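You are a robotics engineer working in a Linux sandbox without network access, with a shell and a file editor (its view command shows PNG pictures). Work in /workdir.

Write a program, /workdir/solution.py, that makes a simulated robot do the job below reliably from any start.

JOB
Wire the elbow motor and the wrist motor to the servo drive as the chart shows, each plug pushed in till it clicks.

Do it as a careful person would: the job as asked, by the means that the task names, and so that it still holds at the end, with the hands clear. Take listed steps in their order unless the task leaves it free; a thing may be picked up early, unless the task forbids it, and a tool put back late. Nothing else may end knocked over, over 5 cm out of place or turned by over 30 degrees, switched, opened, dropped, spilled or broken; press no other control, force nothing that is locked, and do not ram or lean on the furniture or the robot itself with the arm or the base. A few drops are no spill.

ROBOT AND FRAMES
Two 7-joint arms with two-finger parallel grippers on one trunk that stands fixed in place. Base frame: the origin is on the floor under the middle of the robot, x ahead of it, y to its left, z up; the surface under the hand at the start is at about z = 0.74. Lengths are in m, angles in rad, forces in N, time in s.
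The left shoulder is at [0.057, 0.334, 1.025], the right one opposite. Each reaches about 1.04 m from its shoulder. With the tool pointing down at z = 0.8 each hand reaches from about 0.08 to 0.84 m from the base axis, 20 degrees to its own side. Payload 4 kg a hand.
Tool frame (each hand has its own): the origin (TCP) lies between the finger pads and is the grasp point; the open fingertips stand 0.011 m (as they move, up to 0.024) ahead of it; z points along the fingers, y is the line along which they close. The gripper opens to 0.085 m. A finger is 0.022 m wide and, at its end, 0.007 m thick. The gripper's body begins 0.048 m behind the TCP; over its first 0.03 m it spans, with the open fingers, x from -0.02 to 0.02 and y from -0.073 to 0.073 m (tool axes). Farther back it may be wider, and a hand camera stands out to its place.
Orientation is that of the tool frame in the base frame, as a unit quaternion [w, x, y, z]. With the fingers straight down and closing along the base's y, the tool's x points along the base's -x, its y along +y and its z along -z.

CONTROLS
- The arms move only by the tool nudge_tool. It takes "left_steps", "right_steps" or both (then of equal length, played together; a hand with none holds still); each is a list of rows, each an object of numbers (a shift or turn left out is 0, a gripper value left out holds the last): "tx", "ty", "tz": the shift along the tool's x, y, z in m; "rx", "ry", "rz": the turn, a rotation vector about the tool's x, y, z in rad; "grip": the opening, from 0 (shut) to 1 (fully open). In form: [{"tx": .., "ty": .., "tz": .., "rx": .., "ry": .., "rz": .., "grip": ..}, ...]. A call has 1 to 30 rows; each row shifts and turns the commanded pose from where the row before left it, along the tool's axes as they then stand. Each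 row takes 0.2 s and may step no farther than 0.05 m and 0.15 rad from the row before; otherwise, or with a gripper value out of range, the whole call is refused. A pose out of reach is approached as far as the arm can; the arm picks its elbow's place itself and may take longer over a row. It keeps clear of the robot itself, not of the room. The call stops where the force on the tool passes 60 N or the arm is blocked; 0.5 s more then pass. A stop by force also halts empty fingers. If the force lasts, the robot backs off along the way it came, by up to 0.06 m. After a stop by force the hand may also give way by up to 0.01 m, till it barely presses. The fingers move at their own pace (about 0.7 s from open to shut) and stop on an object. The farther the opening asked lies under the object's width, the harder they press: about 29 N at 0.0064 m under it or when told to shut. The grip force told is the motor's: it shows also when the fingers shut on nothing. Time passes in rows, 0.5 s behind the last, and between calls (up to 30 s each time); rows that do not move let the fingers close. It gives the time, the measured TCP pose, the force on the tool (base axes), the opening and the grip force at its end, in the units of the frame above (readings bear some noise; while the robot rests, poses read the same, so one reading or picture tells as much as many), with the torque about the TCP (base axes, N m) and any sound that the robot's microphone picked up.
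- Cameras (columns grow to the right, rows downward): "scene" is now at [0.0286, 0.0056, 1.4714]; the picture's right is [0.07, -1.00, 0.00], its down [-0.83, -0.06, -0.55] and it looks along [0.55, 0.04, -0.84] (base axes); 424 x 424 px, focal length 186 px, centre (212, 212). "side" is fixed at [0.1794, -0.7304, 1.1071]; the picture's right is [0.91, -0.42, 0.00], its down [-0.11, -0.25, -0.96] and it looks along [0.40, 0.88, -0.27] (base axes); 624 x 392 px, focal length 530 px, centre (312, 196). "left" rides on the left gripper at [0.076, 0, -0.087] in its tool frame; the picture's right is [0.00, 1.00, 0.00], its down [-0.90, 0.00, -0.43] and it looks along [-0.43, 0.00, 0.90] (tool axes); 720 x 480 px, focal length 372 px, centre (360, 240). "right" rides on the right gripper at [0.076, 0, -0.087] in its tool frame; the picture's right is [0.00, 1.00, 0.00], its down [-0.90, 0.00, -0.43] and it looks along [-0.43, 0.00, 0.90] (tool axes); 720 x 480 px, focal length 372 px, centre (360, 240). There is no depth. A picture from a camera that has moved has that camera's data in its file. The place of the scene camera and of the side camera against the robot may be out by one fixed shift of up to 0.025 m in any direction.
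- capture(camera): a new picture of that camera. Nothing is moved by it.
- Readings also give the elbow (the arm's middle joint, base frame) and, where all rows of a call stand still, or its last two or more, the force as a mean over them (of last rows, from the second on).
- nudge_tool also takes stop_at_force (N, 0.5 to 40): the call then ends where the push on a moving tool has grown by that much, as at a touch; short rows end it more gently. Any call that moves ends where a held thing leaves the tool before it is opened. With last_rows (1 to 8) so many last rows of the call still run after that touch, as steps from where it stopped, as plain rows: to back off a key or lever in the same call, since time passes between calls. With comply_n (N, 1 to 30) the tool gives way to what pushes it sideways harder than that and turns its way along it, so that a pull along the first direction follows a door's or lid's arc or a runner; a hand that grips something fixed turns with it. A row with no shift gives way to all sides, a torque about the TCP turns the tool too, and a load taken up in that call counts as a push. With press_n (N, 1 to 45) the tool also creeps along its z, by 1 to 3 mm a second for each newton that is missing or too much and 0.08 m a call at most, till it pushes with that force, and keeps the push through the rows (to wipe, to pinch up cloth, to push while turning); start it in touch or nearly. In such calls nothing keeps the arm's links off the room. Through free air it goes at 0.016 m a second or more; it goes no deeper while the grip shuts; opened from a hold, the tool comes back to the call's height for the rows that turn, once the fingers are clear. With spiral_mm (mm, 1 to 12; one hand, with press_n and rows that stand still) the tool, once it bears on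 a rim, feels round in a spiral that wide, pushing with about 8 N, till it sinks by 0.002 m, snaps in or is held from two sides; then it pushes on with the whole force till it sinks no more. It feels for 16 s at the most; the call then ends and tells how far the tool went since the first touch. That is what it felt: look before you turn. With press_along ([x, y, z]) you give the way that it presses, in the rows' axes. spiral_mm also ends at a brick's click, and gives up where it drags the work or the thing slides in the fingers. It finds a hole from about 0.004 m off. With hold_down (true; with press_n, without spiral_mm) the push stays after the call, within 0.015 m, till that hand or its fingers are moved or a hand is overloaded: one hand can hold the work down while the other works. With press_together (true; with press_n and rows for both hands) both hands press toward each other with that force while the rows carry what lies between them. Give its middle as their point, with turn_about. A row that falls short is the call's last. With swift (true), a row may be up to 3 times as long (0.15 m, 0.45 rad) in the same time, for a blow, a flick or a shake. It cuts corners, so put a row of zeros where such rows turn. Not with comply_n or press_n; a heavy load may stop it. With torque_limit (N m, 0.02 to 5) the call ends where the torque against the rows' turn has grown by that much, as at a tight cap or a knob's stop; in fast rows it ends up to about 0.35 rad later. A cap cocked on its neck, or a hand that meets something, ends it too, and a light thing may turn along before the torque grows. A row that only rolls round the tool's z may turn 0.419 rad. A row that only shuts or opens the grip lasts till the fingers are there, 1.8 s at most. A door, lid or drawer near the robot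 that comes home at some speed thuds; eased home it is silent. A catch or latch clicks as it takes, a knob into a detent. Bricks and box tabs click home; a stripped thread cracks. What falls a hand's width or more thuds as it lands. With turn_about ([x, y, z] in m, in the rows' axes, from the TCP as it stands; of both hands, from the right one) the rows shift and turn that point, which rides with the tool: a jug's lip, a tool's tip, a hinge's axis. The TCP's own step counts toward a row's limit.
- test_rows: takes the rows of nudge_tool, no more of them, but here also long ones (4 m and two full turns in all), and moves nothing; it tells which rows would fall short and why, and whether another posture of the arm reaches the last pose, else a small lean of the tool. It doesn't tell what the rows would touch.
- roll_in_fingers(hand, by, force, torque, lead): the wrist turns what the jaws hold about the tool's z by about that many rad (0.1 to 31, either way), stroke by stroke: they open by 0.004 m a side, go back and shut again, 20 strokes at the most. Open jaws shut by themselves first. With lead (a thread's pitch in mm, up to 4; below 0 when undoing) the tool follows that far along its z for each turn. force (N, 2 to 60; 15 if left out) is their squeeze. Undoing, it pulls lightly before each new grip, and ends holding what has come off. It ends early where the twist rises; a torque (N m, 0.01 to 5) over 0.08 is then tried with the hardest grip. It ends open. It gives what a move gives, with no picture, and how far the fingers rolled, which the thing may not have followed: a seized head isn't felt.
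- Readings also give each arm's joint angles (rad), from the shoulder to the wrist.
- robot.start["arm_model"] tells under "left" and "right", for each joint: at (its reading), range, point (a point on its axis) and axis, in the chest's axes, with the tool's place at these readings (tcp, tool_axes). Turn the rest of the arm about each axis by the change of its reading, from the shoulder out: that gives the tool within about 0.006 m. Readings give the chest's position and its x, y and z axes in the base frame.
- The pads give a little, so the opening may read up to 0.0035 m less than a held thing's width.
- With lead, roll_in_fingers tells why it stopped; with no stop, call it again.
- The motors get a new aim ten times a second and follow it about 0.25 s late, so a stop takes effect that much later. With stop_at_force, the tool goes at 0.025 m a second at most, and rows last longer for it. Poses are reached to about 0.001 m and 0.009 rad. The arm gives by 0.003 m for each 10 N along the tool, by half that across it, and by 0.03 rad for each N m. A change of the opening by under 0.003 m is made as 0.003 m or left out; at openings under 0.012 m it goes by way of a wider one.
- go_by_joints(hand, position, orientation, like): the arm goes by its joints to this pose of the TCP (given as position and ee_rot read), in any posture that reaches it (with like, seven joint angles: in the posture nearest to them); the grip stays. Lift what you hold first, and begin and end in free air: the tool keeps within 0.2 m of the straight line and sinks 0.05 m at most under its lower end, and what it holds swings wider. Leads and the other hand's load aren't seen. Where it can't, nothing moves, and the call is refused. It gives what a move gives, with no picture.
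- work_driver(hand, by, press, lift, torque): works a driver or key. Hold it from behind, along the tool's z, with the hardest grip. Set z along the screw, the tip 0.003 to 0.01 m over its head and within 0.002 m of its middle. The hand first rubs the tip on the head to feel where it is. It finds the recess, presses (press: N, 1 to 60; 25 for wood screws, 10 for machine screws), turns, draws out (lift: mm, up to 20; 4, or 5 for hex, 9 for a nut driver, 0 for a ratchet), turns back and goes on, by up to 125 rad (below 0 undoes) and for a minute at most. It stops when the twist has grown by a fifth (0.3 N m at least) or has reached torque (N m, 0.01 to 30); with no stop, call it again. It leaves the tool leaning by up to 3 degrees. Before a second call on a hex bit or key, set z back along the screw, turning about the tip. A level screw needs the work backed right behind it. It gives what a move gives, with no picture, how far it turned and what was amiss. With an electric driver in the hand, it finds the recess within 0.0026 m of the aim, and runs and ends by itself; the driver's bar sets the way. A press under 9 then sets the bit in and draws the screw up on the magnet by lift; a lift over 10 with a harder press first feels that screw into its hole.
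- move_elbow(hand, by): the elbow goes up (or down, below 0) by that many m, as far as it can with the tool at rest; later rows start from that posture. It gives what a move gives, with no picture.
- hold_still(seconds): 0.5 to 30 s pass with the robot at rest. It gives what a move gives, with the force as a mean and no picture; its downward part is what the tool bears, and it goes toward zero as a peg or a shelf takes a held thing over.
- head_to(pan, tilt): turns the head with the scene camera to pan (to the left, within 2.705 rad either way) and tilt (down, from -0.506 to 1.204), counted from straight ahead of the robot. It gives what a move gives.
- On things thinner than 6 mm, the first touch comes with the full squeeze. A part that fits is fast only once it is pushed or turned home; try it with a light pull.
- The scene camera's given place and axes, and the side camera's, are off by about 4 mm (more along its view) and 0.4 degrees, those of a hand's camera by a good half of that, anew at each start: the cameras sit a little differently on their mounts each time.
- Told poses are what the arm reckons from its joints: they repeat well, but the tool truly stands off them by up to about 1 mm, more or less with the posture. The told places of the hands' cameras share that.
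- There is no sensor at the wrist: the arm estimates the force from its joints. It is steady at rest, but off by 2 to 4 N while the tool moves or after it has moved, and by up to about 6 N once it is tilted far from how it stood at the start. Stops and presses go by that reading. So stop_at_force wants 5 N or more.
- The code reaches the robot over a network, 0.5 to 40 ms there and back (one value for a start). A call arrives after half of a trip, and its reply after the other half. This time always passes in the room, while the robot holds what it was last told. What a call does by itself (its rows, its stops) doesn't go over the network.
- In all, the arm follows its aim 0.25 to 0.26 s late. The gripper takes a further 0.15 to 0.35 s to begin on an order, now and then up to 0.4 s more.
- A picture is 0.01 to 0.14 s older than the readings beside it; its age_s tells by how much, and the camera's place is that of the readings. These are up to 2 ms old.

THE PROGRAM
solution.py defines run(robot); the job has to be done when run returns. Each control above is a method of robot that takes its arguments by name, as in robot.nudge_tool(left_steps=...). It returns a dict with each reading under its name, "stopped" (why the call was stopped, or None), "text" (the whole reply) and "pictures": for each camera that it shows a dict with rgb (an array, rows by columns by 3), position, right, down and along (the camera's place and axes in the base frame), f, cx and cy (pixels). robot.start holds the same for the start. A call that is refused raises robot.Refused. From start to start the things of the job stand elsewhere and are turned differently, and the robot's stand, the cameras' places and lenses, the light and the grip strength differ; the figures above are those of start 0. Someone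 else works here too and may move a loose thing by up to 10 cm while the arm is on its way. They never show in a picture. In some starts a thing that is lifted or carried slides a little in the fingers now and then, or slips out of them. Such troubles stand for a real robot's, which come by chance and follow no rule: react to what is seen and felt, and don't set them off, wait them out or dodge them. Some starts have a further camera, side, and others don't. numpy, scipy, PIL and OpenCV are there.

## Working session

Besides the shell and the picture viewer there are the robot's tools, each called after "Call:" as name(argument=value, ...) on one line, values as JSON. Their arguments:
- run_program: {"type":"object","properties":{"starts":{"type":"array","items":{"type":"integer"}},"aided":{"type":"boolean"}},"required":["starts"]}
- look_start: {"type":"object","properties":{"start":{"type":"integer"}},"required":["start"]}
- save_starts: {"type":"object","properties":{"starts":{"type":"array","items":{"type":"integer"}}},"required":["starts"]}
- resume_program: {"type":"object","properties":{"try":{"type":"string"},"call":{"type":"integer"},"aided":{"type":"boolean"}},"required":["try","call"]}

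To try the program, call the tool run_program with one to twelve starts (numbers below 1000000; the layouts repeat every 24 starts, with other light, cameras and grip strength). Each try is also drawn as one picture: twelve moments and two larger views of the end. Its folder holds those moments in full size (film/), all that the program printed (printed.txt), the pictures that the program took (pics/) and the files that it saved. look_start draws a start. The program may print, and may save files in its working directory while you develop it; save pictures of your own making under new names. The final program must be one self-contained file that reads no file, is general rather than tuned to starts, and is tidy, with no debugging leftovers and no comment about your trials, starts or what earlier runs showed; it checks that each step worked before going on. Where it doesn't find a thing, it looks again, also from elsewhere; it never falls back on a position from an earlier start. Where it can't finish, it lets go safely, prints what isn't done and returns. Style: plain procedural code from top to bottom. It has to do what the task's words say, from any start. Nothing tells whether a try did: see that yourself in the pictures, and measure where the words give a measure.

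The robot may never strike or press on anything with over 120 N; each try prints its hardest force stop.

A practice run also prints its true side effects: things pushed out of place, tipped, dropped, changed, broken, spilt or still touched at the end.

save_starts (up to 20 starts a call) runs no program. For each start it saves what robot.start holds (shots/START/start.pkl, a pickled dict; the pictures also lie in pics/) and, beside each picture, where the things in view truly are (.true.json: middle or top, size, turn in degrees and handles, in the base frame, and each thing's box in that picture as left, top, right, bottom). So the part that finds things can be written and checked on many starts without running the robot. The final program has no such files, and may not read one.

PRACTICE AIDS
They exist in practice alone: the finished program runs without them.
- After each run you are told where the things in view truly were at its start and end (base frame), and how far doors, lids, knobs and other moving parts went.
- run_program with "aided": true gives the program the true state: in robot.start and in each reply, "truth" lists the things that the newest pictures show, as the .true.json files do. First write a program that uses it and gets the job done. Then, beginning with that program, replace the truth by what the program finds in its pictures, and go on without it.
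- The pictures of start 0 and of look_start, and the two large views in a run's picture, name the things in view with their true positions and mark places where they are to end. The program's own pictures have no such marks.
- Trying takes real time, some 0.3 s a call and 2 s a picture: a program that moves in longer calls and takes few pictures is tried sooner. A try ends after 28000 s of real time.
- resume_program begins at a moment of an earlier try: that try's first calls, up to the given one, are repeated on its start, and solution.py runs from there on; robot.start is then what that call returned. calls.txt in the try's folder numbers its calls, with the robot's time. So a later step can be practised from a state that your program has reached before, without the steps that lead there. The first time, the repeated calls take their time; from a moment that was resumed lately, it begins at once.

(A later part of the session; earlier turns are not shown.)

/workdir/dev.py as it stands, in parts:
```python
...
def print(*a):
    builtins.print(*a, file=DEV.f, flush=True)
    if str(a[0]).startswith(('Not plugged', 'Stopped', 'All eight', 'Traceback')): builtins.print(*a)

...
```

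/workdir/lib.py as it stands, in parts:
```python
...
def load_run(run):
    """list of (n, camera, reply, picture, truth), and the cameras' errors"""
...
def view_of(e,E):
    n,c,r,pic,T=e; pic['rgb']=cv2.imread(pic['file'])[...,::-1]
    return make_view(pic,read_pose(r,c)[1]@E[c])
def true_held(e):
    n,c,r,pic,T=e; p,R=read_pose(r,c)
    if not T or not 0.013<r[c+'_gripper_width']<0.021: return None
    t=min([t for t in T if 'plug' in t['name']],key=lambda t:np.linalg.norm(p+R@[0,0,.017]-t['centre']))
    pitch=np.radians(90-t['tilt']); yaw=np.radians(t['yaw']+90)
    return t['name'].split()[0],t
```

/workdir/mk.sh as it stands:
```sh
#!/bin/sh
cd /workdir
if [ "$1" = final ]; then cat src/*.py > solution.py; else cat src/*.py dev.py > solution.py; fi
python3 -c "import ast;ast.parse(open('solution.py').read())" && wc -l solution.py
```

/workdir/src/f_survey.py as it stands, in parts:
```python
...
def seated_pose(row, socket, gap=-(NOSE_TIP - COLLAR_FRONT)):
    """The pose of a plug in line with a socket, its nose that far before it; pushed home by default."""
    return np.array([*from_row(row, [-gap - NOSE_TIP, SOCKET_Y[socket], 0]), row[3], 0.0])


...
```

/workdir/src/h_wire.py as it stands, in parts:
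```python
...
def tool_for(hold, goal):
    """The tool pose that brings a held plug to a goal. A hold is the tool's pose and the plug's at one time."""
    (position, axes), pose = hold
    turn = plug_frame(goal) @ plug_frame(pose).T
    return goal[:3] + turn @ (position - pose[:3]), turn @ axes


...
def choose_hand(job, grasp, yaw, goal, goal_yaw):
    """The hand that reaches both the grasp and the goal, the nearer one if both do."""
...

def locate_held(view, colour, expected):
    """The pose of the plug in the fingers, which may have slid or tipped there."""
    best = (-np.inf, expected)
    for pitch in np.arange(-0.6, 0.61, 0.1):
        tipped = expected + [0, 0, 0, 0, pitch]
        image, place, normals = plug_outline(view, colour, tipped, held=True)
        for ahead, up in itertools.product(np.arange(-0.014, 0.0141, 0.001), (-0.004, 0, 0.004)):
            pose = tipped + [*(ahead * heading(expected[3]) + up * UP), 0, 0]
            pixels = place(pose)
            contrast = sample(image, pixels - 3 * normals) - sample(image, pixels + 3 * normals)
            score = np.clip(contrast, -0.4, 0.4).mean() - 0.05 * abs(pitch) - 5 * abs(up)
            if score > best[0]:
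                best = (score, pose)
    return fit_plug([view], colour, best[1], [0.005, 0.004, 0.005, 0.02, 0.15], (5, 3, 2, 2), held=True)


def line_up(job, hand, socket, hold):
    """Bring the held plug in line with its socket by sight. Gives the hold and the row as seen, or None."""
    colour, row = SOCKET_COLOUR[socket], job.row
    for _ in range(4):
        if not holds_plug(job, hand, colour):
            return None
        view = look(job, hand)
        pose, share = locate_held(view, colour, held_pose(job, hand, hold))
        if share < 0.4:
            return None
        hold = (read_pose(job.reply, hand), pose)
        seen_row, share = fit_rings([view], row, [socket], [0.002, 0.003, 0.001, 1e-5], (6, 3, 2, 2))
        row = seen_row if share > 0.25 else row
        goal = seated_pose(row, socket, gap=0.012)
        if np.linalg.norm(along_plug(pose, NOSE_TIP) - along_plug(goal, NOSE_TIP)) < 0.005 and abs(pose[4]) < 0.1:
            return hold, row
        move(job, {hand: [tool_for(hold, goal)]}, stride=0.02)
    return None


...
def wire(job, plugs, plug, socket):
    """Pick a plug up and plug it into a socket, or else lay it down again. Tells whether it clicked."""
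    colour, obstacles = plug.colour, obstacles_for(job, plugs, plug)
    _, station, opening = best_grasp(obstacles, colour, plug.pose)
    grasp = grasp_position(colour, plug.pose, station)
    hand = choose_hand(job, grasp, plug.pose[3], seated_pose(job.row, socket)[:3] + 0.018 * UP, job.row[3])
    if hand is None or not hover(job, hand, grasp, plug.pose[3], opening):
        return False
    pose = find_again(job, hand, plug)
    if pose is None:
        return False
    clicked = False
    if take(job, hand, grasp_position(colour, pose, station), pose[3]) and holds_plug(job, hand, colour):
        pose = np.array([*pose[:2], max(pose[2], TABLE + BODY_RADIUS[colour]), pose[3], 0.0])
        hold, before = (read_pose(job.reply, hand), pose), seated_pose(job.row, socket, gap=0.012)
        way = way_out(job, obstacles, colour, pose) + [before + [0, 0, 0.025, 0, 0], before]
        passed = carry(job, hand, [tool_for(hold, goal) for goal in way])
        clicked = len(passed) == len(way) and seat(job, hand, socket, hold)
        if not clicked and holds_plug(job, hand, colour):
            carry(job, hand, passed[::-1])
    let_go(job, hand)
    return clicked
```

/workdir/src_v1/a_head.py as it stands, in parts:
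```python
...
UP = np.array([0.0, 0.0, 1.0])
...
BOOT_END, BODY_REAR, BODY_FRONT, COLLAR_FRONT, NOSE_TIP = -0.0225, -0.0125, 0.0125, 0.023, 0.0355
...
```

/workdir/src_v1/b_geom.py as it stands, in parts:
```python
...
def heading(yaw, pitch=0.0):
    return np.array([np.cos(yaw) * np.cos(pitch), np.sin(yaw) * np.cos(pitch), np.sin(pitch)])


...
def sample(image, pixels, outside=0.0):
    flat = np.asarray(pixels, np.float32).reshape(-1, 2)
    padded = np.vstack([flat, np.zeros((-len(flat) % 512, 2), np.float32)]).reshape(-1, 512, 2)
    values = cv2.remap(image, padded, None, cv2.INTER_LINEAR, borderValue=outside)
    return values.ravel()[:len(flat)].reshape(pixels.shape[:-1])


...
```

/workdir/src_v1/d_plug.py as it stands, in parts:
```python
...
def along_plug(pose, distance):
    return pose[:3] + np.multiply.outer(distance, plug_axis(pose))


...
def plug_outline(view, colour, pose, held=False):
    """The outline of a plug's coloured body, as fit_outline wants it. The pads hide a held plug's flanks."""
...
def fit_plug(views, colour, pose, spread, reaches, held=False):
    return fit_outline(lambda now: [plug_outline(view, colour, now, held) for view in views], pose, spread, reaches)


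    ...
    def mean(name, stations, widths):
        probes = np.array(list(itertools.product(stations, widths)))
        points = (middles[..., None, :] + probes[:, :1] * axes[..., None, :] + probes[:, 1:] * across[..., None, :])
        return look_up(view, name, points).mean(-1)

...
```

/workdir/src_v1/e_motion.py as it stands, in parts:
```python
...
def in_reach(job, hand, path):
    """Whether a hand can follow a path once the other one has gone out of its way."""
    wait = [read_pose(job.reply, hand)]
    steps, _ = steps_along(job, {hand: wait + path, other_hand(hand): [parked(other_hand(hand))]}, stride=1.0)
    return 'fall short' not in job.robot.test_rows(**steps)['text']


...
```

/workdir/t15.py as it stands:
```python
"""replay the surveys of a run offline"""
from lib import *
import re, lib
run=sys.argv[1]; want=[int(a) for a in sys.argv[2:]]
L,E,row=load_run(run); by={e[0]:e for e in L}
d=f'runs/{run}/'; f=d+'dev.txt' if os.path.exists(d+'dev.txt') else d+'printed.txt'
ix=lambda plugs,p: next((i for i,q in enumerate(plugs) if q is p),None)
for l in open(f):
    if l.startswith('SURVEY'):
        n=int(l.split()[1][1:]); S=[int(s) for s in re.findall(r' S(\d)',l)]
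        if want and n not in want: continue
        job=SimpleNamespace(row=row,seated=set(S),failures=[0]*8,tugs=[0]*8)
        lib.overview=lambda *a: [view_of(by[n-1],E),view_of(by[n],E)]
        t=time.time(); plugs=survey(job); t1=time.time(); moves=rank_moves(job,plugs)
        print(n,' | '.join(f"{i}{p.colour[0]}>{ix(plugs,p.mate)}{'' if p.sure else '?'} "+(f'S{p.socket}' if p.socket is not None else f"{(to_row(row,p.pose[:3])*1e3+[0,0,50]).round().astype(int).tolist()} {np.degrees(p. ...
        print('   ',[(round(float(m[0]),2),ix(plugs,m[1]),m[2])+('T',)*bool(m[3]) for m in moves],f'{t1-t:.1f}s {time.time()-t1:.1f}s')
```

View /workdir/v/a.jpg

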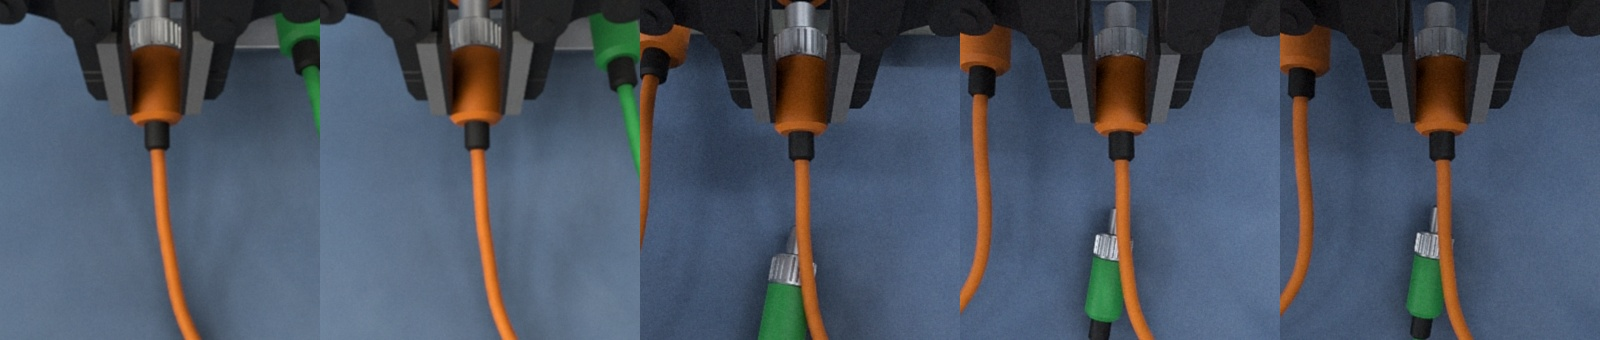

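```bash
cd /workdir; cat > t17.py <<'EOF'
"""collect held-plug cases from dev logs"""
from lib import *
import re
cases=[]
for d in sorted(sum([glob.glob(f'runs/{b}_*') for b in sys.argv[1:]],[])):
    run=os.path.basename(d); L,E,row=load_run(run); by={e[0]:e for e in L}; n=0
    for l in open(d+'/dev.txt'):
        m=re.match(r'\s+#(\d+)',l)
        if m: n=int(m[1])
        if l.startswith('  held') and n+1 in by:
            a=re.findall(r'\[([^\]]*)\]',l); dv=np.array(a[0].split(),float)/1e3; ang=np.radians(np.array(a[1].split(),float)); nose=np.array(a[2].split(),float)
            pose=np.array([*(nose-NOSE_TIP*heading(*ang)),*ang]); ex=np.array([*(pose[:3]-dv),row[3],0])
            th=true_held(by[n+1])
            if th: cases.append((run,by[n+1],E,th[0],ex,th[1]))
pickle.dump(cases,open('held.pkl','wb')); print(len(cases))
EOF
python3 t17.py 010
cat > t18.py <<'EOF'
from lib import *
import lib
cases=pickle.load(open('held.pkl','rb'))
def new(view, colour, expected):
    fits=[]
    for sunk in (0, 0.005, 0.010, -0.004):
        best = (-np.inf, expected)
        for pitch in np.arange(-0.6, 0.61, 0.1):
            tipped = expected + [0, 0, -sunk, 0, pitch]
            image, place, normals = plug_outline(view, colour, tipped, held=True)
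            for ahead in np.arange(-0.014, 0.0141, 0.001):
                pose = tipped + [*(ahead * heading(expected[3])), 0, 0]
                pixels = place(pose)
                contrast = sample(image, pixels - 3 * normals) - sample(image, pixels + 3 * normals)
                score = np.clip(contrast, -0.4, 0.4).mean() - 0.05 * abs(pitch)
                if score > best[0]: best = (score, pose)
        fits.append(fit_plug([view], colour, best[1], [0.005, 0.004, 0.005, 0.02, 0.15], (5, 3, 2, 2), held=True))
    return fits
out=[]
for run,e,E,col,ex,t in cases:
    v=view_of(e,E); t0=time.time(); fits=[locate_held(v,col,ex)]+new(v,col,ex)
    pitch=np.radians(t['tilt']-90)
    errs=[np.r_[(along_plug(p,.0065)-t['centre'])*1e3,np.degrees(p[4]),s] for p,s in fits]
    out.append((run,e[0],col,t['tilt'],errs))
pickle.dump(out,open('held_out.pkl','wb')); print(time.time()-t0)
for run,n,col,tilt,errs in out:
    a=np.array(errs)
    if np.ptp(a[:,2])>1.5 or a[0,4]<.8: print(run,n,col,tilt,' | '.join(f'{r[0]:.1f} {r[2]:.1f} p{r[3]:.0f} {r[4]:.2f}' for r in a))
EOF
time python3 t18.py
```

```text
104
0.796966552734375
010_start1 41 green 90 0.9 -1.9 p2 0.95 | 0.9 -1.9 p2 0.95 | 1.3 -2.4 p2 0.97 | 1.8 -2.9 p3 0.95 | 0.3 -1.3 p1 0.92
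010_start1 63 green 90 0.5 -1.1 p0 0.95 | 0.5 -1.1 p0 0.95 | 1.1 -1.6 p1 0.97 | 11.0 -11.0 p19 0.61 | 0.0 -0.5 p-0 0.92
010_start1 160 green 90 -0.3 -1.5 p0 0.95 | -0.3 -1.5 p0 0.95 | 0.1 -1.9 p1 0.97 | 1.0 -2.9 p2 0.97 | -0.5 -1.2 p-0 0.95
010_start1 182 green 90 0.2 1.2 p-1 0.93 | 0.2 1.2 p-1 0.93 | 0.5 1.0 p-0 0.95 | 2.1 -0.8 p2 0.89 | 0.0 1.5 p-1 0.95
010_start11 17 green 90 -0.5 -0.4 p1 0.95 | -0.5 -0.4 p1 0.95 | -0.2 -0.8 p1 0.90 | 9.2 -9.7 p21 0.64 | -0.7 -0.2 p0 0.97
010_start11 38 green 90 -0.6 -0.3 p1 1.00 | -0.6 -0.3 p1 1.00 | -0.3 -0.6 p1 1.00 | 6.2 -7.3 p13 0.75 | -0.7 -0.1 p0 0.97
010_start11 144 green 90 2.5 -1.6 p2 0.97 | 1.9 -1.0 p2 0.97 | 2.6 -1.7 p2 0.97 | 7.2 -6.3 p8 0.76 | 1.3 -0.4 p1 0.90
010_start11 166 green 90 1.3 0.2 p1 0.97 | 1.3 0.2 p1 0.97 | 1.5 -0.2 p1 1.00 | 11.4 -10.0 p18 0.69 | 0.9 0.6 p0 1.00
010_start12 92 green 90 -0.8 0.1 p-0 0.97 | -0.8 0.1 p-0 0.97 | -0.4 -0.4 p0 0.97 | 10.0 -10.0 p23 0.60 | -1.3 0.6 p-1 0.95
010_start12 155 green 90 0.0 -0.3 p0 1.00 | 0.0 -0.3 p0 1.00 | 0.5 -0.8 p1 0.92 | 6.8 -7.4 p10 0.76 | -0.5 0.2 p-0 0.95
010_start12 176 green 90 -1.0 -0.2 p0 0.95 | -1.0 -0.2 p0 0.95 | -0.3 -1.0 p1 0.92 | 10.5 -10.9 p25 0.63 | -1.3 0.2 p-0 0.92
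010_start13 59 green 88 -0.6 0.1 p-2 0.97 | -0.6 0.1 p-2 0.97 | 0.1 -0.8 p-1 0.92 | 0.8 -1.6 p-0 0.95 | -0.8 0.2 p-2 0.95
010_start13 157 green 90 0.6 -1.0 p1 0.97 | 0.6 -1.0 p1 0.97 | 0.9 -1.3 p1 1.00 | 9.7 -10.2 p17 0.75 | 0.0 -0.3 p-0 0.95
010_start13 178 green 90 -0.2 -0.7 p0 0.95 | -0.2 -0.7 p0 0.95 | 0.1 -1.1 p1 0.97 | 9.3 -10.0 p19 0.68 | -0.4 -0.4 p-0 0.97
010_start14 59 orange 107 0.1 -0.1 p17 0.93 | -0.0 0.0 p17 0.98 | -0.0 0.0 p17 0.98 | 0.1 -0.1 p17 0.95 | -4.9 9.1 p19 0.53
010_start14 73 orange 88 1.3 -0.0 p11 0.61 | 1.3 -0.0 p11 0.61 | 1.3 -0.3 p11 0.57 | 0.1 -0.5 p-1 0.95 | -0.1 -0.2 p-1 0.98
010_start14 121 green 90 -0.0 -0.3 p-0 0.92 | -0.0 -0.3 p-0 0.92 | 0.6 -1.0 p1 0.95 | 11.7 -11.1 p21 0.67 | -0.5 0.1 p-1 0.90
010_start14 141 green 90 0.1 -1.2 p1 0.97 | -0.2 -0.9 p1 0.97 | 0.3 -1.4 p1 0.97 | 1.5 -2.6 p2 0.89 | -0.5 -0.5 p0 0.93
010_start14 183 green 90 0.2 -0.1 p0 0.95 | 0.2 -0.1 p0 0.95 | 0.5 -0.5 p0 0.97 | 11.1 -10.1 p21 0.63 | 0.1 -0.0 p-0 0.97
010_start14 203 green 92 0.6 -0.2 p4 0.92 | 0.6 -0.2 p4 0.92 | 1.4 -0.9 p5 0.95 | 11.3 -9.4 p24 0.73 | 0.2 0.3 p3 0.84
010_start15 17 green 90 0.8 -0.4 p0 0.97 | 0.8 -0.4 p0 0.97 | 1.1 -0.8 p1 1.00 | 11.1 -10.2 p21 0.62 | -0.0 0.5 p-1 0.92
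010_start15 100 green 90 0.1 -0.6 p-0 1.00 | 0.1 -0.6 p-0 1.00 | 0.6 -1.2 p0 1.00 | 10.9 -10.6 p22 0.60 | -0.3 -0.2 p-1 0.97
010_start15 133 green 90 0.0 0.2 p0 0.97 | 0.0 0.2 p0 0.97 | 0.5 -0.3 p1 0.97 | 10.6 -9.9 p22 0.60 | -0.2 0.5 p-0 0.97
010_start2 29 green 90 0.9 0.2 p-1 0.95 | 0.9 0.2 p-1 0.95 | 1.2 -0.1 p-0 0.95 | 10.7 -9.5 p14 0.77 | 0.6 0.5 p-1 0.95
010_start2 50 green 90 0.3 -0.3 p-0 0.93 | 0.3 -0.3 p-0 0.93 | 0.7 -0.8 p0 0.95 | 10.2 -10.2 p15 0.78 | 0.1 -0.1 p-1 0.95
010_start2 178 green 90 0.9 0.4 p0 1.00 | 0.9 0.4 p0 1.00 | 1.3 -0.1 p1 1.00 | 10.9 -9.2 p21 0.59 | 0.4 0.9 p-0 1.00
010_start3 38 green 88 -0.3 -0.8 p-3 0.97 | -0.3 -0.8 p-3 0.97 | 0.5 -1.7 p-2 0.93 | 9.8 -11.3 p11 0.74 | -0.6 -0.4 p-3 0.92
010_start3 80 green 90 -0.8 0.1 p-1 0.97 | -0.8 0.1 p-1 0.97 | -0.4 -0.2 p-0 0.97 | 9.7 -10.2 p18 0.66 | -0.9 0.3 p-1 0.97
010_start3 143 green 90 -0.1 0.6 p-1 0.97 | -0.1 0.6 p-1 0.97 | 0.6 -0.2 p0 0.97 | 11.2 -10.5 p21 0.60 | -0.3 0.9 p-1 0.97
010_start3 164 green 90 -0.2 -0.2 p-0 0.95 | -0.2 -0.2 p-0 0.95 | 0.1 -0.6 p0 0.97 | 7.8 -8.6 p13 0.72 | -0.9 0.6 p-1 0.92
010_start4 17 green 90 1.2 -0.3 p1 1.00 | 1.2 -0.3 p1 1.00 | 1.3 -0.4 p1 1.00 | 13.2 -11.1 p23 0.57 | 0.9 -0.1 p1 1.00
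010_start4 38 green 90 0.3 0.0 p-0 0.95 | 0.3 0.0 p-0 0.95 | 0.7 -0.4 p0 0.97 | 12.3 -11.0 p21 0.60 | 0.1 0.3 p-1 0.95
010_start4 143 green 90 -0.5 -0.4 p-0 1.00 | -0.5 -0.4 p-0 1.00 | -0.2 -0.7 p0 1.00 | 8.7 -9.3 p12 0.77 | -0.9 0.1 p-1 1.00
010_start4 164 green 90 0.1 0.1 p-0 1.00 | 0.1 0.1 p-0 1.00 | 0.5 -0.3 p0 1.00 | 11.5 -10.7 p19 0.74 | -0.1 0.4 p-1 1.00
010_start6 83 green 90 -0.0 0.1 p-0 0.95 | -0.0 0.1 p-0 0.95 | 0.3 -0.3 p0 0.97 | 9.8 -9.7 p15 0.70 | -0.4 0.4 p-1 0.95
010_start6 104 green 90 0.1 0.1 p-1 0.97 | 0.1 0.1 p-1 0.97 | 0.4 -0.4 p-0 0.97 | 12.1 -11.3 p21 0.55 | -0.0 0.1 p-1 1.00
010_start6 167 green 90 -0.3 1.3 p0 0.95 | -0.3 1.3 p0 0.95 | 0.5 0.5 p1 0.97 | 10.8 -9.2 p20 0.60 | -0.4 1.4 p0 0.95
010_start6 188 green 94 -0.4 0.1 p4 0.97 | -0.4 0.1 p4 0.97 | -0.2 -0.1 p4 0.95 | 8.2 -7.9 p22 0.67 | -0.7 0.4 p3 0.95
010_start7 30 green 90 0.4 -0.6 p1 0.95 | 0.4 -0.6 p1 0.95 | 0.7 -0.9 p1 0.95 | 10.9 -10.4 p21 0.70 | -0.0 -0.1 p-0 0.97
010_start7 51 green 90 0.6 -0.1 p0 1.00 | 0.6 -0.1 p0 1.00 | 1.0 -0.5 p1 0.97 | 10.8 -9.9 p21 0.65 | 0.2 0.4 p-0 0.97
010_start7 72 green 90 0.4 0.6 p-1 0.95 | 0.4 0.6 p-1 0.95 | 1.2 -0.3 p0 0.97 | 11.1 -9.6 p21 0.59 | 0.2 0.9 p-1 0.95
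010_start7 135 green 90 0.5 -0.5 p1 1.00 | 0.5 -0.5 p1 1.00 | 0.9 -0.9 p1 0.97 | 9.4 -9.6 p14 0.78 | 0.3 -0.3 p0 0.95
010_start8 17 green 90 0.1 -1.0 p1 0.97 | 0.1 -1.0 p1 0.97 | 0.4 -1.3 p1 0.92 | 10.3 -10.4 p20 0.59 | -0.1 -0.8 p1 0.97
010_start8 38 green 93 0.0 -0.3 p4 0.95 | 0.0 -0.3 p4 0.95 | 0.4 -0.6 p4 0.95 | 7.8 -7.4 p21 0.71 | -0.1 -0.1 p3 0.93
010_start8 101 green 90 -0.2 -0.0 p1 0.92 | -0.2 -0.0 p1 0.92 | 0.1 -0.3 p1 0.92 | 9.6 -8.9 p24 0.57 | -0.3 0.1 p1 0.92
010_start8 143 green 90 0.7 -0.5 p1 0.95 | 0.7 -0.5 p1 0.95 | 1.3 -1.1 p2 0.95 | 1.7 -1.4 p2 0.95 | 0.1 0.2 p0 0.93
010_start8 164 orange 108 -6.6 6.5 p3 0.62 | -10.6 10.4 p-2 0.62 | 0.3 0.3 p17 0.86 | 0.7 0.0 p18 0.85 | -9.0 18.5 p32 0.39
010_start8 166 orange 104 0.2 0.1 p13 0.85 | 0.2 0.1 p13 0.85 | 0.2 -0.0 p13 0.88 | 0.4 -0.3 p13 0.79 | -7.8 8.4 p-3 0.65
real	1m21.573s
user	1m21.523s
sys	0m0.148s
```

```bash
cd /workdir; cat > ed.py <<'EOF'
def sub(path, old, new):
    s=open(path).read(); assert s.count(old)==1,(path,old,s.count(old)); open(path,'w').write(s.replace(old,new))
def func(path, name, new):
    """replace a whole top-level function"""
    import re
    s=open(path).read(); a=s.index(f'def {name}('); m=re.search(r'\n\n\n(?=\S)|\n*\Z',s[a:]); open(path,'w').write(s[:a]+new.strip('\n')+s[a+m.start():])
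EOF
python3 - <<'EOF'
from ed import *
p='src/h_wire.py'
func(p,'locate_held','''
def locate_held(view, colour, expected):
    """The pose of the plug in the fingers, which may have slid or tipped there, and how well it fits."""
    fits = []
    for sunk in (0, 0.005, 0.010, -0.004):
        best = (-np.inf, expected)
        for pitch in np.arange(-0.6, 0.61, 0.1):
            tipped = expected + [0, 0, -sunk, 0, pitch]
            image, place, normals = plug_outline(view, colour, tipped, held=True)
            for ahead in np.arange(-0.014, 0.0141, 0.001):
                pose = tipped + [*(ahead * heading(expected[3])), 0, 0]
                pixels = place(pose)
                contrast = sample(image, pixels - 3 * normals) - sample(image, pixels + 3 * normals)
                score = np.clip(contrast, -0.4, 0.4).sum() / max(len(contrast), 1) - 0.05 * abs(pitch)
                if score > best[0]:
                    best = (score, pose)
        fits.append(fit_plug([view], colour, best[1], [0.005, 0.004, 0.005, 0.02, 0.15], (5, 3, 2, 2), held=True))
        if fits[-1][1] > 0.87:
            break
    return max(fits, key=lambda fit: fit[1])
''')
sub(p,'''        goal = seated_pose(row, socket, gap=0.012)
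        if np''','''        goal = seated_pose(row, socket, gap=0.012)
        if not in_reach(job, hand, [tool_for(hold, goal), tool_for(hold, seated_pose(row, socket, gap=-0.025))]):
            return None
        if np''')
EOF
./mk.sh; grep -m2 -h "test_rows" runs/010_start14/calls.txt | cut -c1-300
```

```text
1133 solution.py
7 5.6 s test_rows
28 40.0 s test_rows
```

```bash
cd /workdir; python3 - <<'EOF'
from ed import *
p='src/h_wire.py'
sub(p,"gap=-0.025))])","gap=-0.02))])")
sub(p,"""    hand = choose_hand(job, grasp, plug.pose[3], seated_pose(job.row, socket)[:3] + 0.018 * UP, job.row[3])
""","""    farthest = seated_pose(job.row, socket, gap=-0.035)[:3] + 0.018 * UP
    hand = choose_hand(job, grasp, plug.pose[3], farthest, job.row[3])
""")
EOF
./mk.sh
```

```text
1134 solution.py
```

Call:
run_program(starts=[16,17,18,19,20,21,22,23,1038,2050,3062,4074], aided=true)

```text
start 16: the program ran to its end; ended at 271 s after 197 calls; force stops 0; side effects: none; picture: runs/011_start16/film.png
truly, at the start (base frame, m): orange lead middle [0.362, 0.283, 0.745]; orange plug middle [0.477, 0.329, 0.749], turned -107.0 degrees; orange plug middle [0.431, 0.181, 0.75], turned -107.0 degrees; green lead middle [0.406, 0.155, 0.743]; green plug middle [0.492, 0.244, 0.748], turned -83.0 degrees; green plug middle [0.512, 0.09, 0.748], turned -83.0 degrees; orange lead middle [0.401, -0.119, 0.744]; orange plug middle [0.463, -0.012, 0.749], turned -69.0 degrees; orange plug middle [0.519, -0.158, 0.749], turned -69.0 degrees; green lead middle [0.431, -0.357, 0.743]; green plug middle [0.491, -0.249, 0.748], turned -68.0 degrees; green plug middle [0.55, -0.394, 0.748], turned -68.0 degrees
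truly, at the end (base frame, m): orange lead middle [0.462, 0.183, 0.78]; orange plug middle [0.558, 0.26, 0.79], turned -90.0 degrees; orange plug middle [0.558, 0.105, 0.79], turned -90.0 degrees; green lead middle [0.47, 0.107, 0.776]; green plug middle [0.558, 0.21, 0.79], turned -90.0 degrees; green plug middle [0.558, 0.005, 0.79], turned -90.0 degrees; orange lead middle [0.47, -0.047, 0.78]; orange plug middle [0.558, 0.055, 0.79], turned -90.0 degrees; orange plug middle [0.558, -0.15, 0.79], turned -90.0 degrees; green lead middle [0.462, -0.122, 0.781]; green plug middle [0.558, -0.045, 0.79], turned -90.0 degrees; green plug middle [0.558, -0.2, 0.79], turned -90.0 degrees
All eight plugs have clicked home.
4 1 tug 3 6 2 0 5 7 | elbow 1.22 real 525

start 17: the program ran to its end; ended at 286 s after 208 calls; force stops 0; side effects: none; picture: runs/011_start17/film.png
truly, at the start (base frame, m): orange lead middle [0.413, 0.191, 0.745]; orange plug middle [0.505, 0.267, 0.749], turned -89.0 degrees; orange plug middle [0.516, 0.121, 0.749], turned -88.0 degrees; green lead middle [0.438, 0.083, 0.743]; green plug middle [0.541, 0.153, 0.748], turned -93.0 degrees; green plug middle [0.528, 0.003, 0.748], turned -92.0 degrees; orange lead middle [0.449, -0.062, 0.744]; orange plug middle [0.572, -0.05, 0.749], turned -123.0 degrees; orange plug middle [0.486, -0.181, 0.749], turned -123.0 degrees; green lead middle [0.464, -0.286, 0.743]; green plug middle [0.568, -0.219, 0.748], turned -96.0 degrees; green plug middle [0.552, -0.374, 0.748], turned -96.0 degrees
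truly, at the end (base frame, m): orange lead middle [0.512, 0.134, 0.782]; orange plug middle [0.608, 0.21, 0.791], turned -90.0 degrees; orange plug middle [0.608, 0.055, 0.79], turned -90.0 degrees; green lead middle [0.519, 0.056, 0.78]; green plug middle [0.608, 0.16, 0.79], turned -90.0 degrees; green plug middle [0.608, -0.045, 0.79], turned -90.0 degrees; orange lead middle [0.52, -0.097, 0.78]; orange plug middle [0.608, 0.005, 0.79], turned -90.0 degrees; orange plug middle [0.608, -0.2, 0.791], turned -91.0 degrees; green lead middle [0.513, -0.172, 0.776]; green plug middle [0.608, -0.095, 0.79], turned -90.0 degrees; green plug middle [0.608, -0.25, 0.79], turned -90.0 degrees
All eight plugs have clicked home.
0 2 5 7 tug 3 6 tug 4 1 | elbow 1.19 real 514

start 18: the program ran to its end; ended at 242 s after 187 calls; force stops 0; side effects: none; picture: runs/011_start18/film.png
truly, at the start (base frame, m): orange lead middle [0.341, 0.282, 0.744]; orange plug middle [0.464, 0.298, 0.749], turned -121.0 degrees; orange plug middle [0.383, 0.165, 0.749], turned -121.0 degrees; green lead middle [0.336, -0.063, 0.745]; green plug middle [0.433, 0.014, 0.748], turned -90.0 degrees; green plug middle [0.432, -0.142, 0.748], turned -91.0 degrees; orange lead middle [0.356, -0.135, 0.744]; orange plug middle [0.472, -0.093, 0.749], turned -109.0 degrees; orange plug middle [0.421, -0.241, 0.749], turned -109.0 degrees; green lead middle [0.442, -0.465, 0.743]; green plug middle [0.482, -0.348, 0.748], turned -58.0 degrees; green plug middle [0.565, -0.481, 0.748], turned -58.0 degrees; wiring chart middle [0.789, -0.089, 0.873], turned -97.0 degrees
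truly, at the end (base frame, m): orange lead middle [0.412, 0.082, 0.779]; orange plug middle [0.508, 0.16, 0.79], turned -90.0 degrees; orange plug middle [0.508, 0.005, 0.79], turned -90.0 degrees; green lead middle [0.42, 0.005, 0.779]; green plug middle [0.508, 0.11, 0.79], turned -90.0 degrees; green plug middle [0.508, -0.095, 0.79], turned -89.0 degrees; orange lead middle [0.42, -0.147, 0.778]; orange plug middle [0.508, -0.045, 0.791], turned -90.0 degrees; orange plug middle [0.508, -0.25, 0.79], turned -91.0 degrees; green lead middle [0.412, -0.221, 0.779]; green plug middle [0.508, -0.145, 0.79], turned -90.0 degrees; green plug middle [0.508, -0.3, 0.79], turned -90.0 degrees
All eight plugs have clicked home.
3 6 4 1 2 0 5 7 | elbow 1.13 real 438

start 19: the program ran to its end; ended at 315 s after 235 calls; force stops 0; side effects: none; picture: runs/011_start19/film.png
truly, at the start (base frame, m): orange lead middle [0.386, 0.257, 0.744]; orange plug middle [0.477, 0.341, 0.749], turned -86.0 degrees; orange plug middle [0.487, 0.185, 0.749], turned -86.0 degrees; green lead middle [0.414, -0.028, 0.743]; green plug middle [0.484, 0.073, 0.748], turned -73.0 degrees; green plug middle [0.528, -0.076, 0.748], turned -74.0 degrees; orange lead middle [0.388, -0.079, 0.745]; orange plug middle [0.491, -0.011, 0.749], turned -93.0 degrees; orange plug middle [0.478, -0.16, 0.749], turned -93.0 degrees; green lead middle [0.529, -0.414, 0.743]; green plug middle [0.649, -0.381, 0.748], turned -114.0 degrees; green plug middle [0.587, -0.524, 0.748], turned -114.0 degrees
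truly, at the end (base frame, m): orange lead middle [0.462, 0.082, 0.78]; orange plug middle [0.558, 0.16, 0.79], turned -90.0 degrees; orange plug middle [0.558, 0.005, 0.791], turned -90.0 degrees; green lead middle [0.47, 0.008, 0.776]; green plug middle [0.558, 0.11, 0.79], turned -90.0 degrees; green plug middle [0.558, -0.095, 0.79], turned -91.0 degrees; orange lead middle [0.47, -0.148, 0.779]; orange plug middle [0.558, -0.045, 0.79], turned -90.0 degrees; orange plug middle [0.558, -0.25, 0.789], turned -89.0 degrees; green lead middle [0.463, -0.218, 0.777]; green plug middle [0.558, -0.145, 0.791], turned -89.0 degrees; green plug middle [0.558, -0.3, 0.79], turned -91.0 degrees
All eight plugs have clicked home.
4 1 3FAIL#53 6 3 2 0 tug 7 tug tug 5 | elbow 1.08 real 534

start 20: the program ran to its end; ended at 270 s after 195 calls; force stops 0; side effects: none; picture: runs/011_start20/film.png
truly, at the start (base frame, m): orange lead middle [0.413, 0.338, 0.744]; orange plug middle [0.505, 0.42, 0.749], turned -87.0 degrees; orange plug middle [0.512, 0.264, 0.749], turned -87.0 degrees; green lead middle [0.396, -0.106, 0.745]; green plug middle [0.431, 0.012, 0.748], turned -55.0 degrees; green plug middle [0.521, -0.115, 0.748], turned -57.0 degrees; orange lead middle [0.418, -0.132, 0.744]; orange plug middle [0.502, -0.041, 0.749], turned -82.0 degrees; orange plug middle [0.523, -0.195, 0.749], turned -82.0 degrees; green lead middle [0.321, -0.208, 0.744]; green plug middle [0.42, -0.137, 0.749], turned -94.0 degrees; green plug middle [0.415, -0.29, 0.748], turned -94.0 degrees
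truly, at the end (base frame, m): orange lead middle [0.463, 0.132, 0.776]; orange plug middle [0.558, 0.21, 0.79], turned -89.0 degrees; orange plug middle [0.558, 0.055, 0.79], turned -90.0 degrees; green lead middle [0.469, 0.056, 0.78]; green plug middle [0.558, 0.16, 0.79], turned -89.0 degrees; green plug middle [0.558, -0.045, 0.79], turned -90.0 degrees; orange lead middle [0.47, -0.097, 0.777]; orange plug middle [0.558, 0.005, 0.79], turned -90.0 degrees; orange plug middle [0.558, -0.2, 0.79], turned -90.0 degrees; green lead middle [0.462, -0.171, 0.778]; green plug middle [0.558, -0.095, 0.79], turned -90.0 degrees; green plug middle [0.558, -0.25, 0.79], turned -90.0 degrees
All eight plugs have clicked home.
2 0 3 4 1 tug 6 5 7 | elbow 1.21 real 507

start 21: the program ran to its end; ended at 235 s after 186 calls; force stops 0; side effects: none; picture: runs/011_start21/film.png
truly, at the start (base frame, m): orange lead middle [0.435, 0.275, 0.746]; orange plug middle [0.532, 0.351, 0.749], turned -89.0 degrees; orange plug middle [0.532, 0.195, 0.749], turned -93.0 degrees; green lead middle [0.442, 0.187, 0.745]; green plug middle [0.554, 0.246, 0.748], turned -99.0 degrees; green plug middle [0.523, 0.102, 0.748], turned -95.0 degrees; orange lead middle [0.471, 0.076, 0.744]; orange plug middle [0.566, 0.154, 0.749], turned -89.0 degrees; orange plug middle [0.568, -0.002, 0.749], turned -91.0 degrees; green lead middle [0.413, -0.205, 0.743]; green plug middle [0.514, -0.133, 0.748], turned -93.0 degrees; green plug middle [0.505, -0.288, 0.748], turned -93.0 degrees
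truly, at the end (base frame, m): orange lead middle [0.513, 0.231, 0.777]; orange plug middle [0.608, 0.31, 0.79], turned -90.0 degrees; orange plug middle [0.608, 0.155, 0.79], turned -90.0 degrees; green lead middle [0.52, 0.157, 0.777]; green plug middle [0.608, 0.26, 0.79], turned -90.0 degrees; green plug middle [0.608, 0.055, 0.79], turned -90.0 degrees; orange lead middle [0.521, 0.003, 0.776]; orange plug middle [0.608, 0.105, 0.79], turned -90.0 degrees; orange plug middle [0.608, -0.1, 0.79], turned -90.0 degrees; green lead middle [0.512, -0.071, 0.778]; green plug middle [0.608, 0.005, 0.79], turned -90.0 degrees; green plug middle [0.608, -0.15, 0.79], turned -90.0 degrees
All eight plugs have clicked home.
4 1 3 6 5 7 2 0 | elbow 1.19 real 475

start 22: the program ran to its end; ended at 267 s after 194 calls; force stops 0; side effects: none; picture: runs/011_start22/film.png
truly, at the start (base frame, m): orange lead middle [0.363, 0.343, 0.744]; orange plug middle [0.486, 0.357, 0.749], turned -123.0 degrees; orange plug middle [0.402, 0.225, 0.749], turned -123.0 degrees; green lead middle [0.322, -0.056, 0.745]; green plug middle [0.397, 0.047, 0.748], turned -73.0 degrees; green plug middle [0.431, -0.107, 0.748], turned -73.0 degrees; orange lead middle [0.369, -0.086, 0.744]; orange plug middle [0.486, -0.047, 0.749], turned -111.0 degrees; orange plug middle [0.431, -0.193, 0.749], turned -110.0 degrees; green lead middle [0.403, -0.343, 0.743]; green plug middle [0.478, -0.245, 0.748], turned -76.0 degrees; green plug middle [0.516, -0.396, 0.748], turned -76.0 degrees; wiring chart middle [0.826, 0.031, 0.873], turned -85.0 degrees
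truly, at the end (base frame, m): orange lead middle [0.413, 0.132, 0.777]; orange plug middle [0.508, 0.21, 0.79], turned -90.0 degrees; orange plug middle [0.508, 0.055, 0.79], turned -90.0 degrees; green lead middle [0.419, 0.056, 0.781]; green plug middle [0.508, 0.16, 0.789], turned -90.0 degrees; green plug middle [0.508, -0.045, 0.79], turned -90.0 degrees; orange lead middle [0.421, -0.096, 0.775]; orange plug middle [0.508, 0.005, 0.79], turned -90.0 degrees; orange plug middle [0.508, -0.199, 0.789], turned -90.0 degrees; green lead middle [0.412, -0.171, 0.777]; green plug middle [0.508, -0.095, 0.79], turned -90.0 degrees; green plug middle [0.508, -0.25, 0.79], turned -90.0 degrees
All eight plugs have clicked home.
2 0 3 4 tug 1 6 5 7 | elbow 1.24 real 475

start 23: the program ran to its end; ended at 282 s after 206 calls; force stops 0; side effects: none; picture: runs/011_start23/film.png
truly, at the start (base frame, m): orange lead middle [0.425, 0.391, 0.744]; orange plug middle [0.515, 0.475, 0.749], turned -86.0 degrees; orange plug middle [0.526, 0.32, 0.749], turned -86.0 degrees; green lead middle [0.357, 0.131, 0.743]; green plug middle [0.432, 0.229, 0.748], turned -76.0 degrees; green plug middle [0.469, 0.078, 0.748], turned -76.0 degrees; orange lead middle [0.328, -0.091, 0.744]; orange plug middle [0.407, 0.004, 0.749], turned -79.0 degrees; orange plug middle [0.437, -0.149, 0.749], turned -79.0 degrees; green lead middle [0.27, -0.275, 0.741]; green plug middle [0.347, -0.178, 0.748], turned -77.0 degrees; green plug middle [0.381, -0.329, 0.748], turned -77.0 degrees
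truly, at the end (base frame, m): orange lead middle [0.412, 0.182, 0.779]; orange plug middle [0.508, 0.26, 0.79], turned -89.0 degrees; orange plug middle [0.508, 0.105, 0.79], turned -90.0 degrees; green lead middle [0.42, 0.106, 0.777]; green plug middle [0.508, 0.21, 0.79], turned -89.0 degrees; green plug middle [0.508, 0.005, 0.79], turned -90.0 degrees; orange lead middle [0.42, -0.047, 0.779]; orange plug middle [0.508, 0.055, 0.79], turned -90.0 degrees; orange plug middle [0.508, -0.15, 0.79], turned -90.0 degrees; green lead middle [0.412, -0.121, 0.779]; green plug middle [0.508, -0.045, 0.79], turned -90.0 degrees; green plug middle [0.508, -0.2, 0.79], turned -90.0 degrees
All eight plugs have clicked home.
tug 4 tug 1 3 6 2 0 5 7 | elbow 1.26 real 529

start 1038: the program ran to its end; ended at 270 s after 194 calls; force stops 0; side effects: none; picture: runs/011_start1038/film.png
truly, at the start (base frame, m): orange lead middle [0.399, 0.35, 0.744]; orange plug middle [0.515, 0.394, 0.749], turned -108.0 degrees; orange plug middle [0.466, 0.246, 0.749], turned -108.0 degrees; green lead middle [0.402, 0.095, 0.743]; green plug middle [0.502, 0.17, 0.748], turned -93.0 degrees; green plug middle [0.494, 0.015, 0.748], turned -90.0 degrees; orange lead middle [0.425, -0.032, 0.745]; orange plug middle [0.484, 0.079, 0.749], turned -64.0 degrees; orange plug middle [0.54, -0.058, 0.749], turned -61.0 degrees; green lead middle [0.349, -0.357, 0.743]; green plug middle [0.438, -0.271, 0.748], turned -85.0 degrees; green plug middle [0.452, -0.426, 0.748], turned -85.0 degrees
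truly, at the end (base frame, m): orange lead middle [0.462, 0.132, 0.78]; orange plug middle [0.558, 0.21, 0.79], turned -89.0 degrees; orange plug middle [0.558, 0.055, 0.791], turned -90.0 degrees; green lead middle [0.47, 0.057, 0.777]; green plug middle [0.558, 0.16, 0.79], turned -90.0 degrees; green plug middle [0.558, -0.045, 0.79], turned -90.0 degrees; orange lead middle [0.471, -0.096, 0.778]; orange plug middle [0.558, 0.005, 0.79], turned -90.0 degrees; orange plug middle [0.558, -0.2, 0.79], turned -90.0 degrees; green lead middle [0.462, -0.171, 0.776]; green plug middle [0.558, -0.095, 0.79], turned -90.0 degrees; green plug middle [0.558, -0.25, 0.79], turned -90.0 degrees
All eight plugs have clicked home.
4 tug 3 6 1 2 0 5 7 | elbow 1.22 real 474

start 2050: the program ran to its end; ended at 271 s after 194 calls; force stops 0; side effects: none; picture: runs/011_start2050/film.png
truly, at the start (base frame, m): orange lead middle [0.621, 0.41, 0.744]; orange plug middle [0.72, 0.483, 0.749], turned -93.0 degrees; orange plug middle [0.713, 0.327, 0.749], turned -93.0 degrees; green lead middle [0.533, 0.084, 0.743]; green plug middle [0.633, 0.156, 0.748], turned -92.0 degrees; green plug middle [0.625, 0.001, 0.748], turned -93.0 degrees; orange lead middle [0.443, 0.029, 0.743]; orange plug middle [0.537, 0.112, 0.749], turned -86.0 degrees; orange plug middle [0.54, -0.037, 0.749], turned -82.0 degrees; green lead middle [0.502, -0.269, 0.743]; green plug middle [0.601, -0.195, 0.748], turned -92.0 degrees; green plug middle [0.595, -0.351, 0.748], turned -92.0 degrees
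truly, at the end (base frame, m): orange lead middle [0.562, 0.182, 0.779]; orange plug middle [0.658, 0.26, 0.79], turned -90.0 degrees; orange plug middle [0.658, 0.105, 0.79], turned -90.0 degrees; green lead middle [0.57, 0.108, 0.778]; green plug middle [0.658, 0.21, 0.79], turned -90.0 degrees; green plug middle [0.658, 0.005, 0.79], turned -90.0 degrees; orange lead middle [0.569, -0.046, 0.78]; orange plug middle [0.658, 0.055, 0.79], turned -90.0 degrees; orange plug middle [0.658, -0.15, 0.79], turned -91.0 degrees; green lead middle [0.562, -0.121, 0.781]; green plug middle [0.658, -0.045, 0.79], turned -90.0 degrees; green plug middle [0.658, -0.2, 0.79], turned -90.0 degrees
All eight plugs have clicked home.
tug 3 6 1 4 2 0 5 7 | elbow 1.14 real 474

start 3062: the program ran to its end; ended at 263 s after 194 calls; force stops 0; side effects: none; picture: runs/011_start3062/film.png
truly, at the start (base frame, m): orange lead middle [0.549, 0.44, 0.744]; orange plug middle [0.672, 0.443, 0.749], turned -127.0 degrees; orange plug middle [0.578, 0.319, 0.749], turned -127.0 degrees; green lead middle [0.48, 0.153, 0.743]; green plug middle [0.588, 0.214, 0.748], turned -100.0 degrees; green plug middle [0.562, 0.06, 0.748], turned -100.0 degrees; orange lead middle [0.513, -0.087, 0.744]; orange plug middle [0.607, -0.007, 0.749], turned -88.0 degrees; orange plug middle [0.611, -0.163, 0.749], turned -88.0 degrees; green lead middle [0.53, -0.33, 0.743]; green plug middle [0.585, -0.219, 0.748], turned -65.0 degrees; green plug middle [0.65, -0.361, 0.748], turned -65.0 degrees
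truly, at the end (base frame, m): orange lead middle [0.562, 0.182, 0.781]; orange plug middle [0.658, 0.26, 0.791], turned -89.0 degrees; orange plug middle [0.658, 0.105, 0.79], turned -90.0 degrees; green lead middle [0.569, 0.106, 0.781]; green plug middle [0.658, 0.21, 0.79], turned -89.0 degrees; green plug middle [0.658, 0.005, 0.79], turned -90.0 degrees; orange lead middle [0.571, -0.047, 0.777]; orange plug middle [0.658, 0.055, 0.79], turned -90.0 degrees; orange plug middle [0.658, -0.15, 0.79], turned -90.0 degrees; green lead middle [0.562, -0.122, 0.779]; green plug middle [0.658, -0.045, 0.79], turned -90.0 degrees; green plug middle [0.658, -0.2, 0.79], turned -90.0 degrees
All eight plugs have clicked home.
2 0 3 tug 6 4 1 5 7 | elbow 1.15 real 477

start 4074: the program ran to its end; ended at 241 s after 188 calls; force stops 0; side effects: none; picture: runs/011_start4074/film.png
truly, at the start (base frame, m): orange lead middle [0.341, 0.282, 0.744]; orange plug middle [0.464, 0.299, 0.749], turned -121.0 degrees; orange plug middle [0.383, 0.165, 0.749], turned -121.0 degrees; green lead middle [0.336, -0.063, 0.745]; green plug middle [0.433, 0.014, 0.748], turned -90.0 degrees; green plug middle [0.432, -0.142, 0.748], turned -91.0 degrees; orange lead middle [0.356, -0.135, 0.744]; orange plug middle [0.472, -0.093, 0.749], turned -109.0 degrees; orange plug middle [0.421, -0.241, 0.749], turned -109.0 degrees; green lead middle [0.442, -0.465, 0.743]; green plug middle [0.482, -0.348, 0.748], turned -58.0 degrees; green plug middle [0.565, -0.48, 0.748], turned -58.0 degrees; wiring chart middle [0.789, -0.089, 0.873], turned -97.0 degrees
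truly, at the end (base frame, m): orange lead middle [0.412, 0.082, 0.778]; orange plug middle [0.508, 0.16, 0.79], turned -90.0 degrees; orange plug middle [0.508, 0.005, 0.79], turned -90.0 degrees; green lead middle [0.42, 0.005, 0.778]; green plug middle [0.508, 0.11, 0.79], turned -90.0 degrees; green plug middle [0.508, -0.095, 0.79], turned -89.0 degrees; orange lead middle [0.42, -0.147, 0.778]; orange plug middle [0.508, -0.045, 0.791], turned -89.0 degrees; orange plug middle [0.508, -0.25, 0.791], turned -91.0 degrees; green lead middle [0.412, -0.222, 0.781]; green plug middle [0.508, -0.145, 0.79], turned -90.0 degrees; green plug middle [0.508, -0.3, 0.79], turned -90.0 degrees
All eight plugs have clicked home.
3 6 4 1 2 0 5 7 | elbow 1.23 real 480
```

```bash
cd /workdir
cp -r src src_v2; python3 sm.py 011; awk '/^WIRE 1 True/,/^WIRE 3 False/' runs/011_start19/dev.txt | cut -c1-330
```

```text
start16 #116 held d[0.7, -0.6, -0.7] p6.1 sh1.0 e[0.2, -0.6, -0.2]
start17 #0 ring 0.40; #0 ring 0.42; #16 held d[2.3, 0.7, -3.4] p1.3 sh0.95 e[0.0, -0.3, -1.7]; #140 held d[1.7, -0.4, -3.1] p1.9 sh1.0 e[1.2, -0.2, -1.1]
start18 #60 held d[0.4, 0.3, -0.3] p-11.2 sh0.97 e[1.1, 0.2, -2.2]
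start19 #89 held d[1.7, -0.5, -2.8] p-6.9 sh0.98 e[0.2, -0.4, -0.6]; #114 held d[2.1, 0.1, -3.4] p1.0 sh1.0 e[1.7, 0.9, -0.5]; #199 short
start21 #16 held d[-3.1, 1.1, 0.5] p-0.4 sh0.97 e[0.3, -0.0, 0.6]; #38 held d[-0.3, 0.1, -1.6] p6.1 sh0.97 e[-0.0, 0.3, -0.0]; #150 held d[0.0, 0.3, -1.4] p-11.5 sh1.0 e[0.9, -0.5, -0.3]
start2050 #0 ring 0.48; #0 ring 0.48
start3062 #0 ring 0.41; #0 ring 0.45
start4074 #61 held d[0.8, -0.2, -1.4] p-12.0 sh0.97 e[0.7, -0.5, -1.8]
WIRE 1 True
SURVEY #51 real 118s 0o>1 [-79, 60, 15] -11 | 1o>0 [-103, -89, 13] -3 | 2o>3 [-95, 251, 13] 4 | 3o>2 [-102, 408, 7] 3 | 4g>5 S1 | 5g>4 S4 | 6g>7 [6, -449, 5] -23 | 7g>6 [68, -306, 5] -23
  TUG (np.float64(1.5818140899333462), (array([ 0.5423, -0.3463,  0.7637]), np.float64(0.1720334119732243), array([-0.0827, -0.0194,  0.    ])))
MOVES [(0.85, 0, 3), (1.16, 1, 6), (1.58, 7, 5, 'T'), (2.45, 2, 2), (2.76, 3, 0), (6.76, 6, 7), (9.45, 7, 5)]
WIRE 3 False
```

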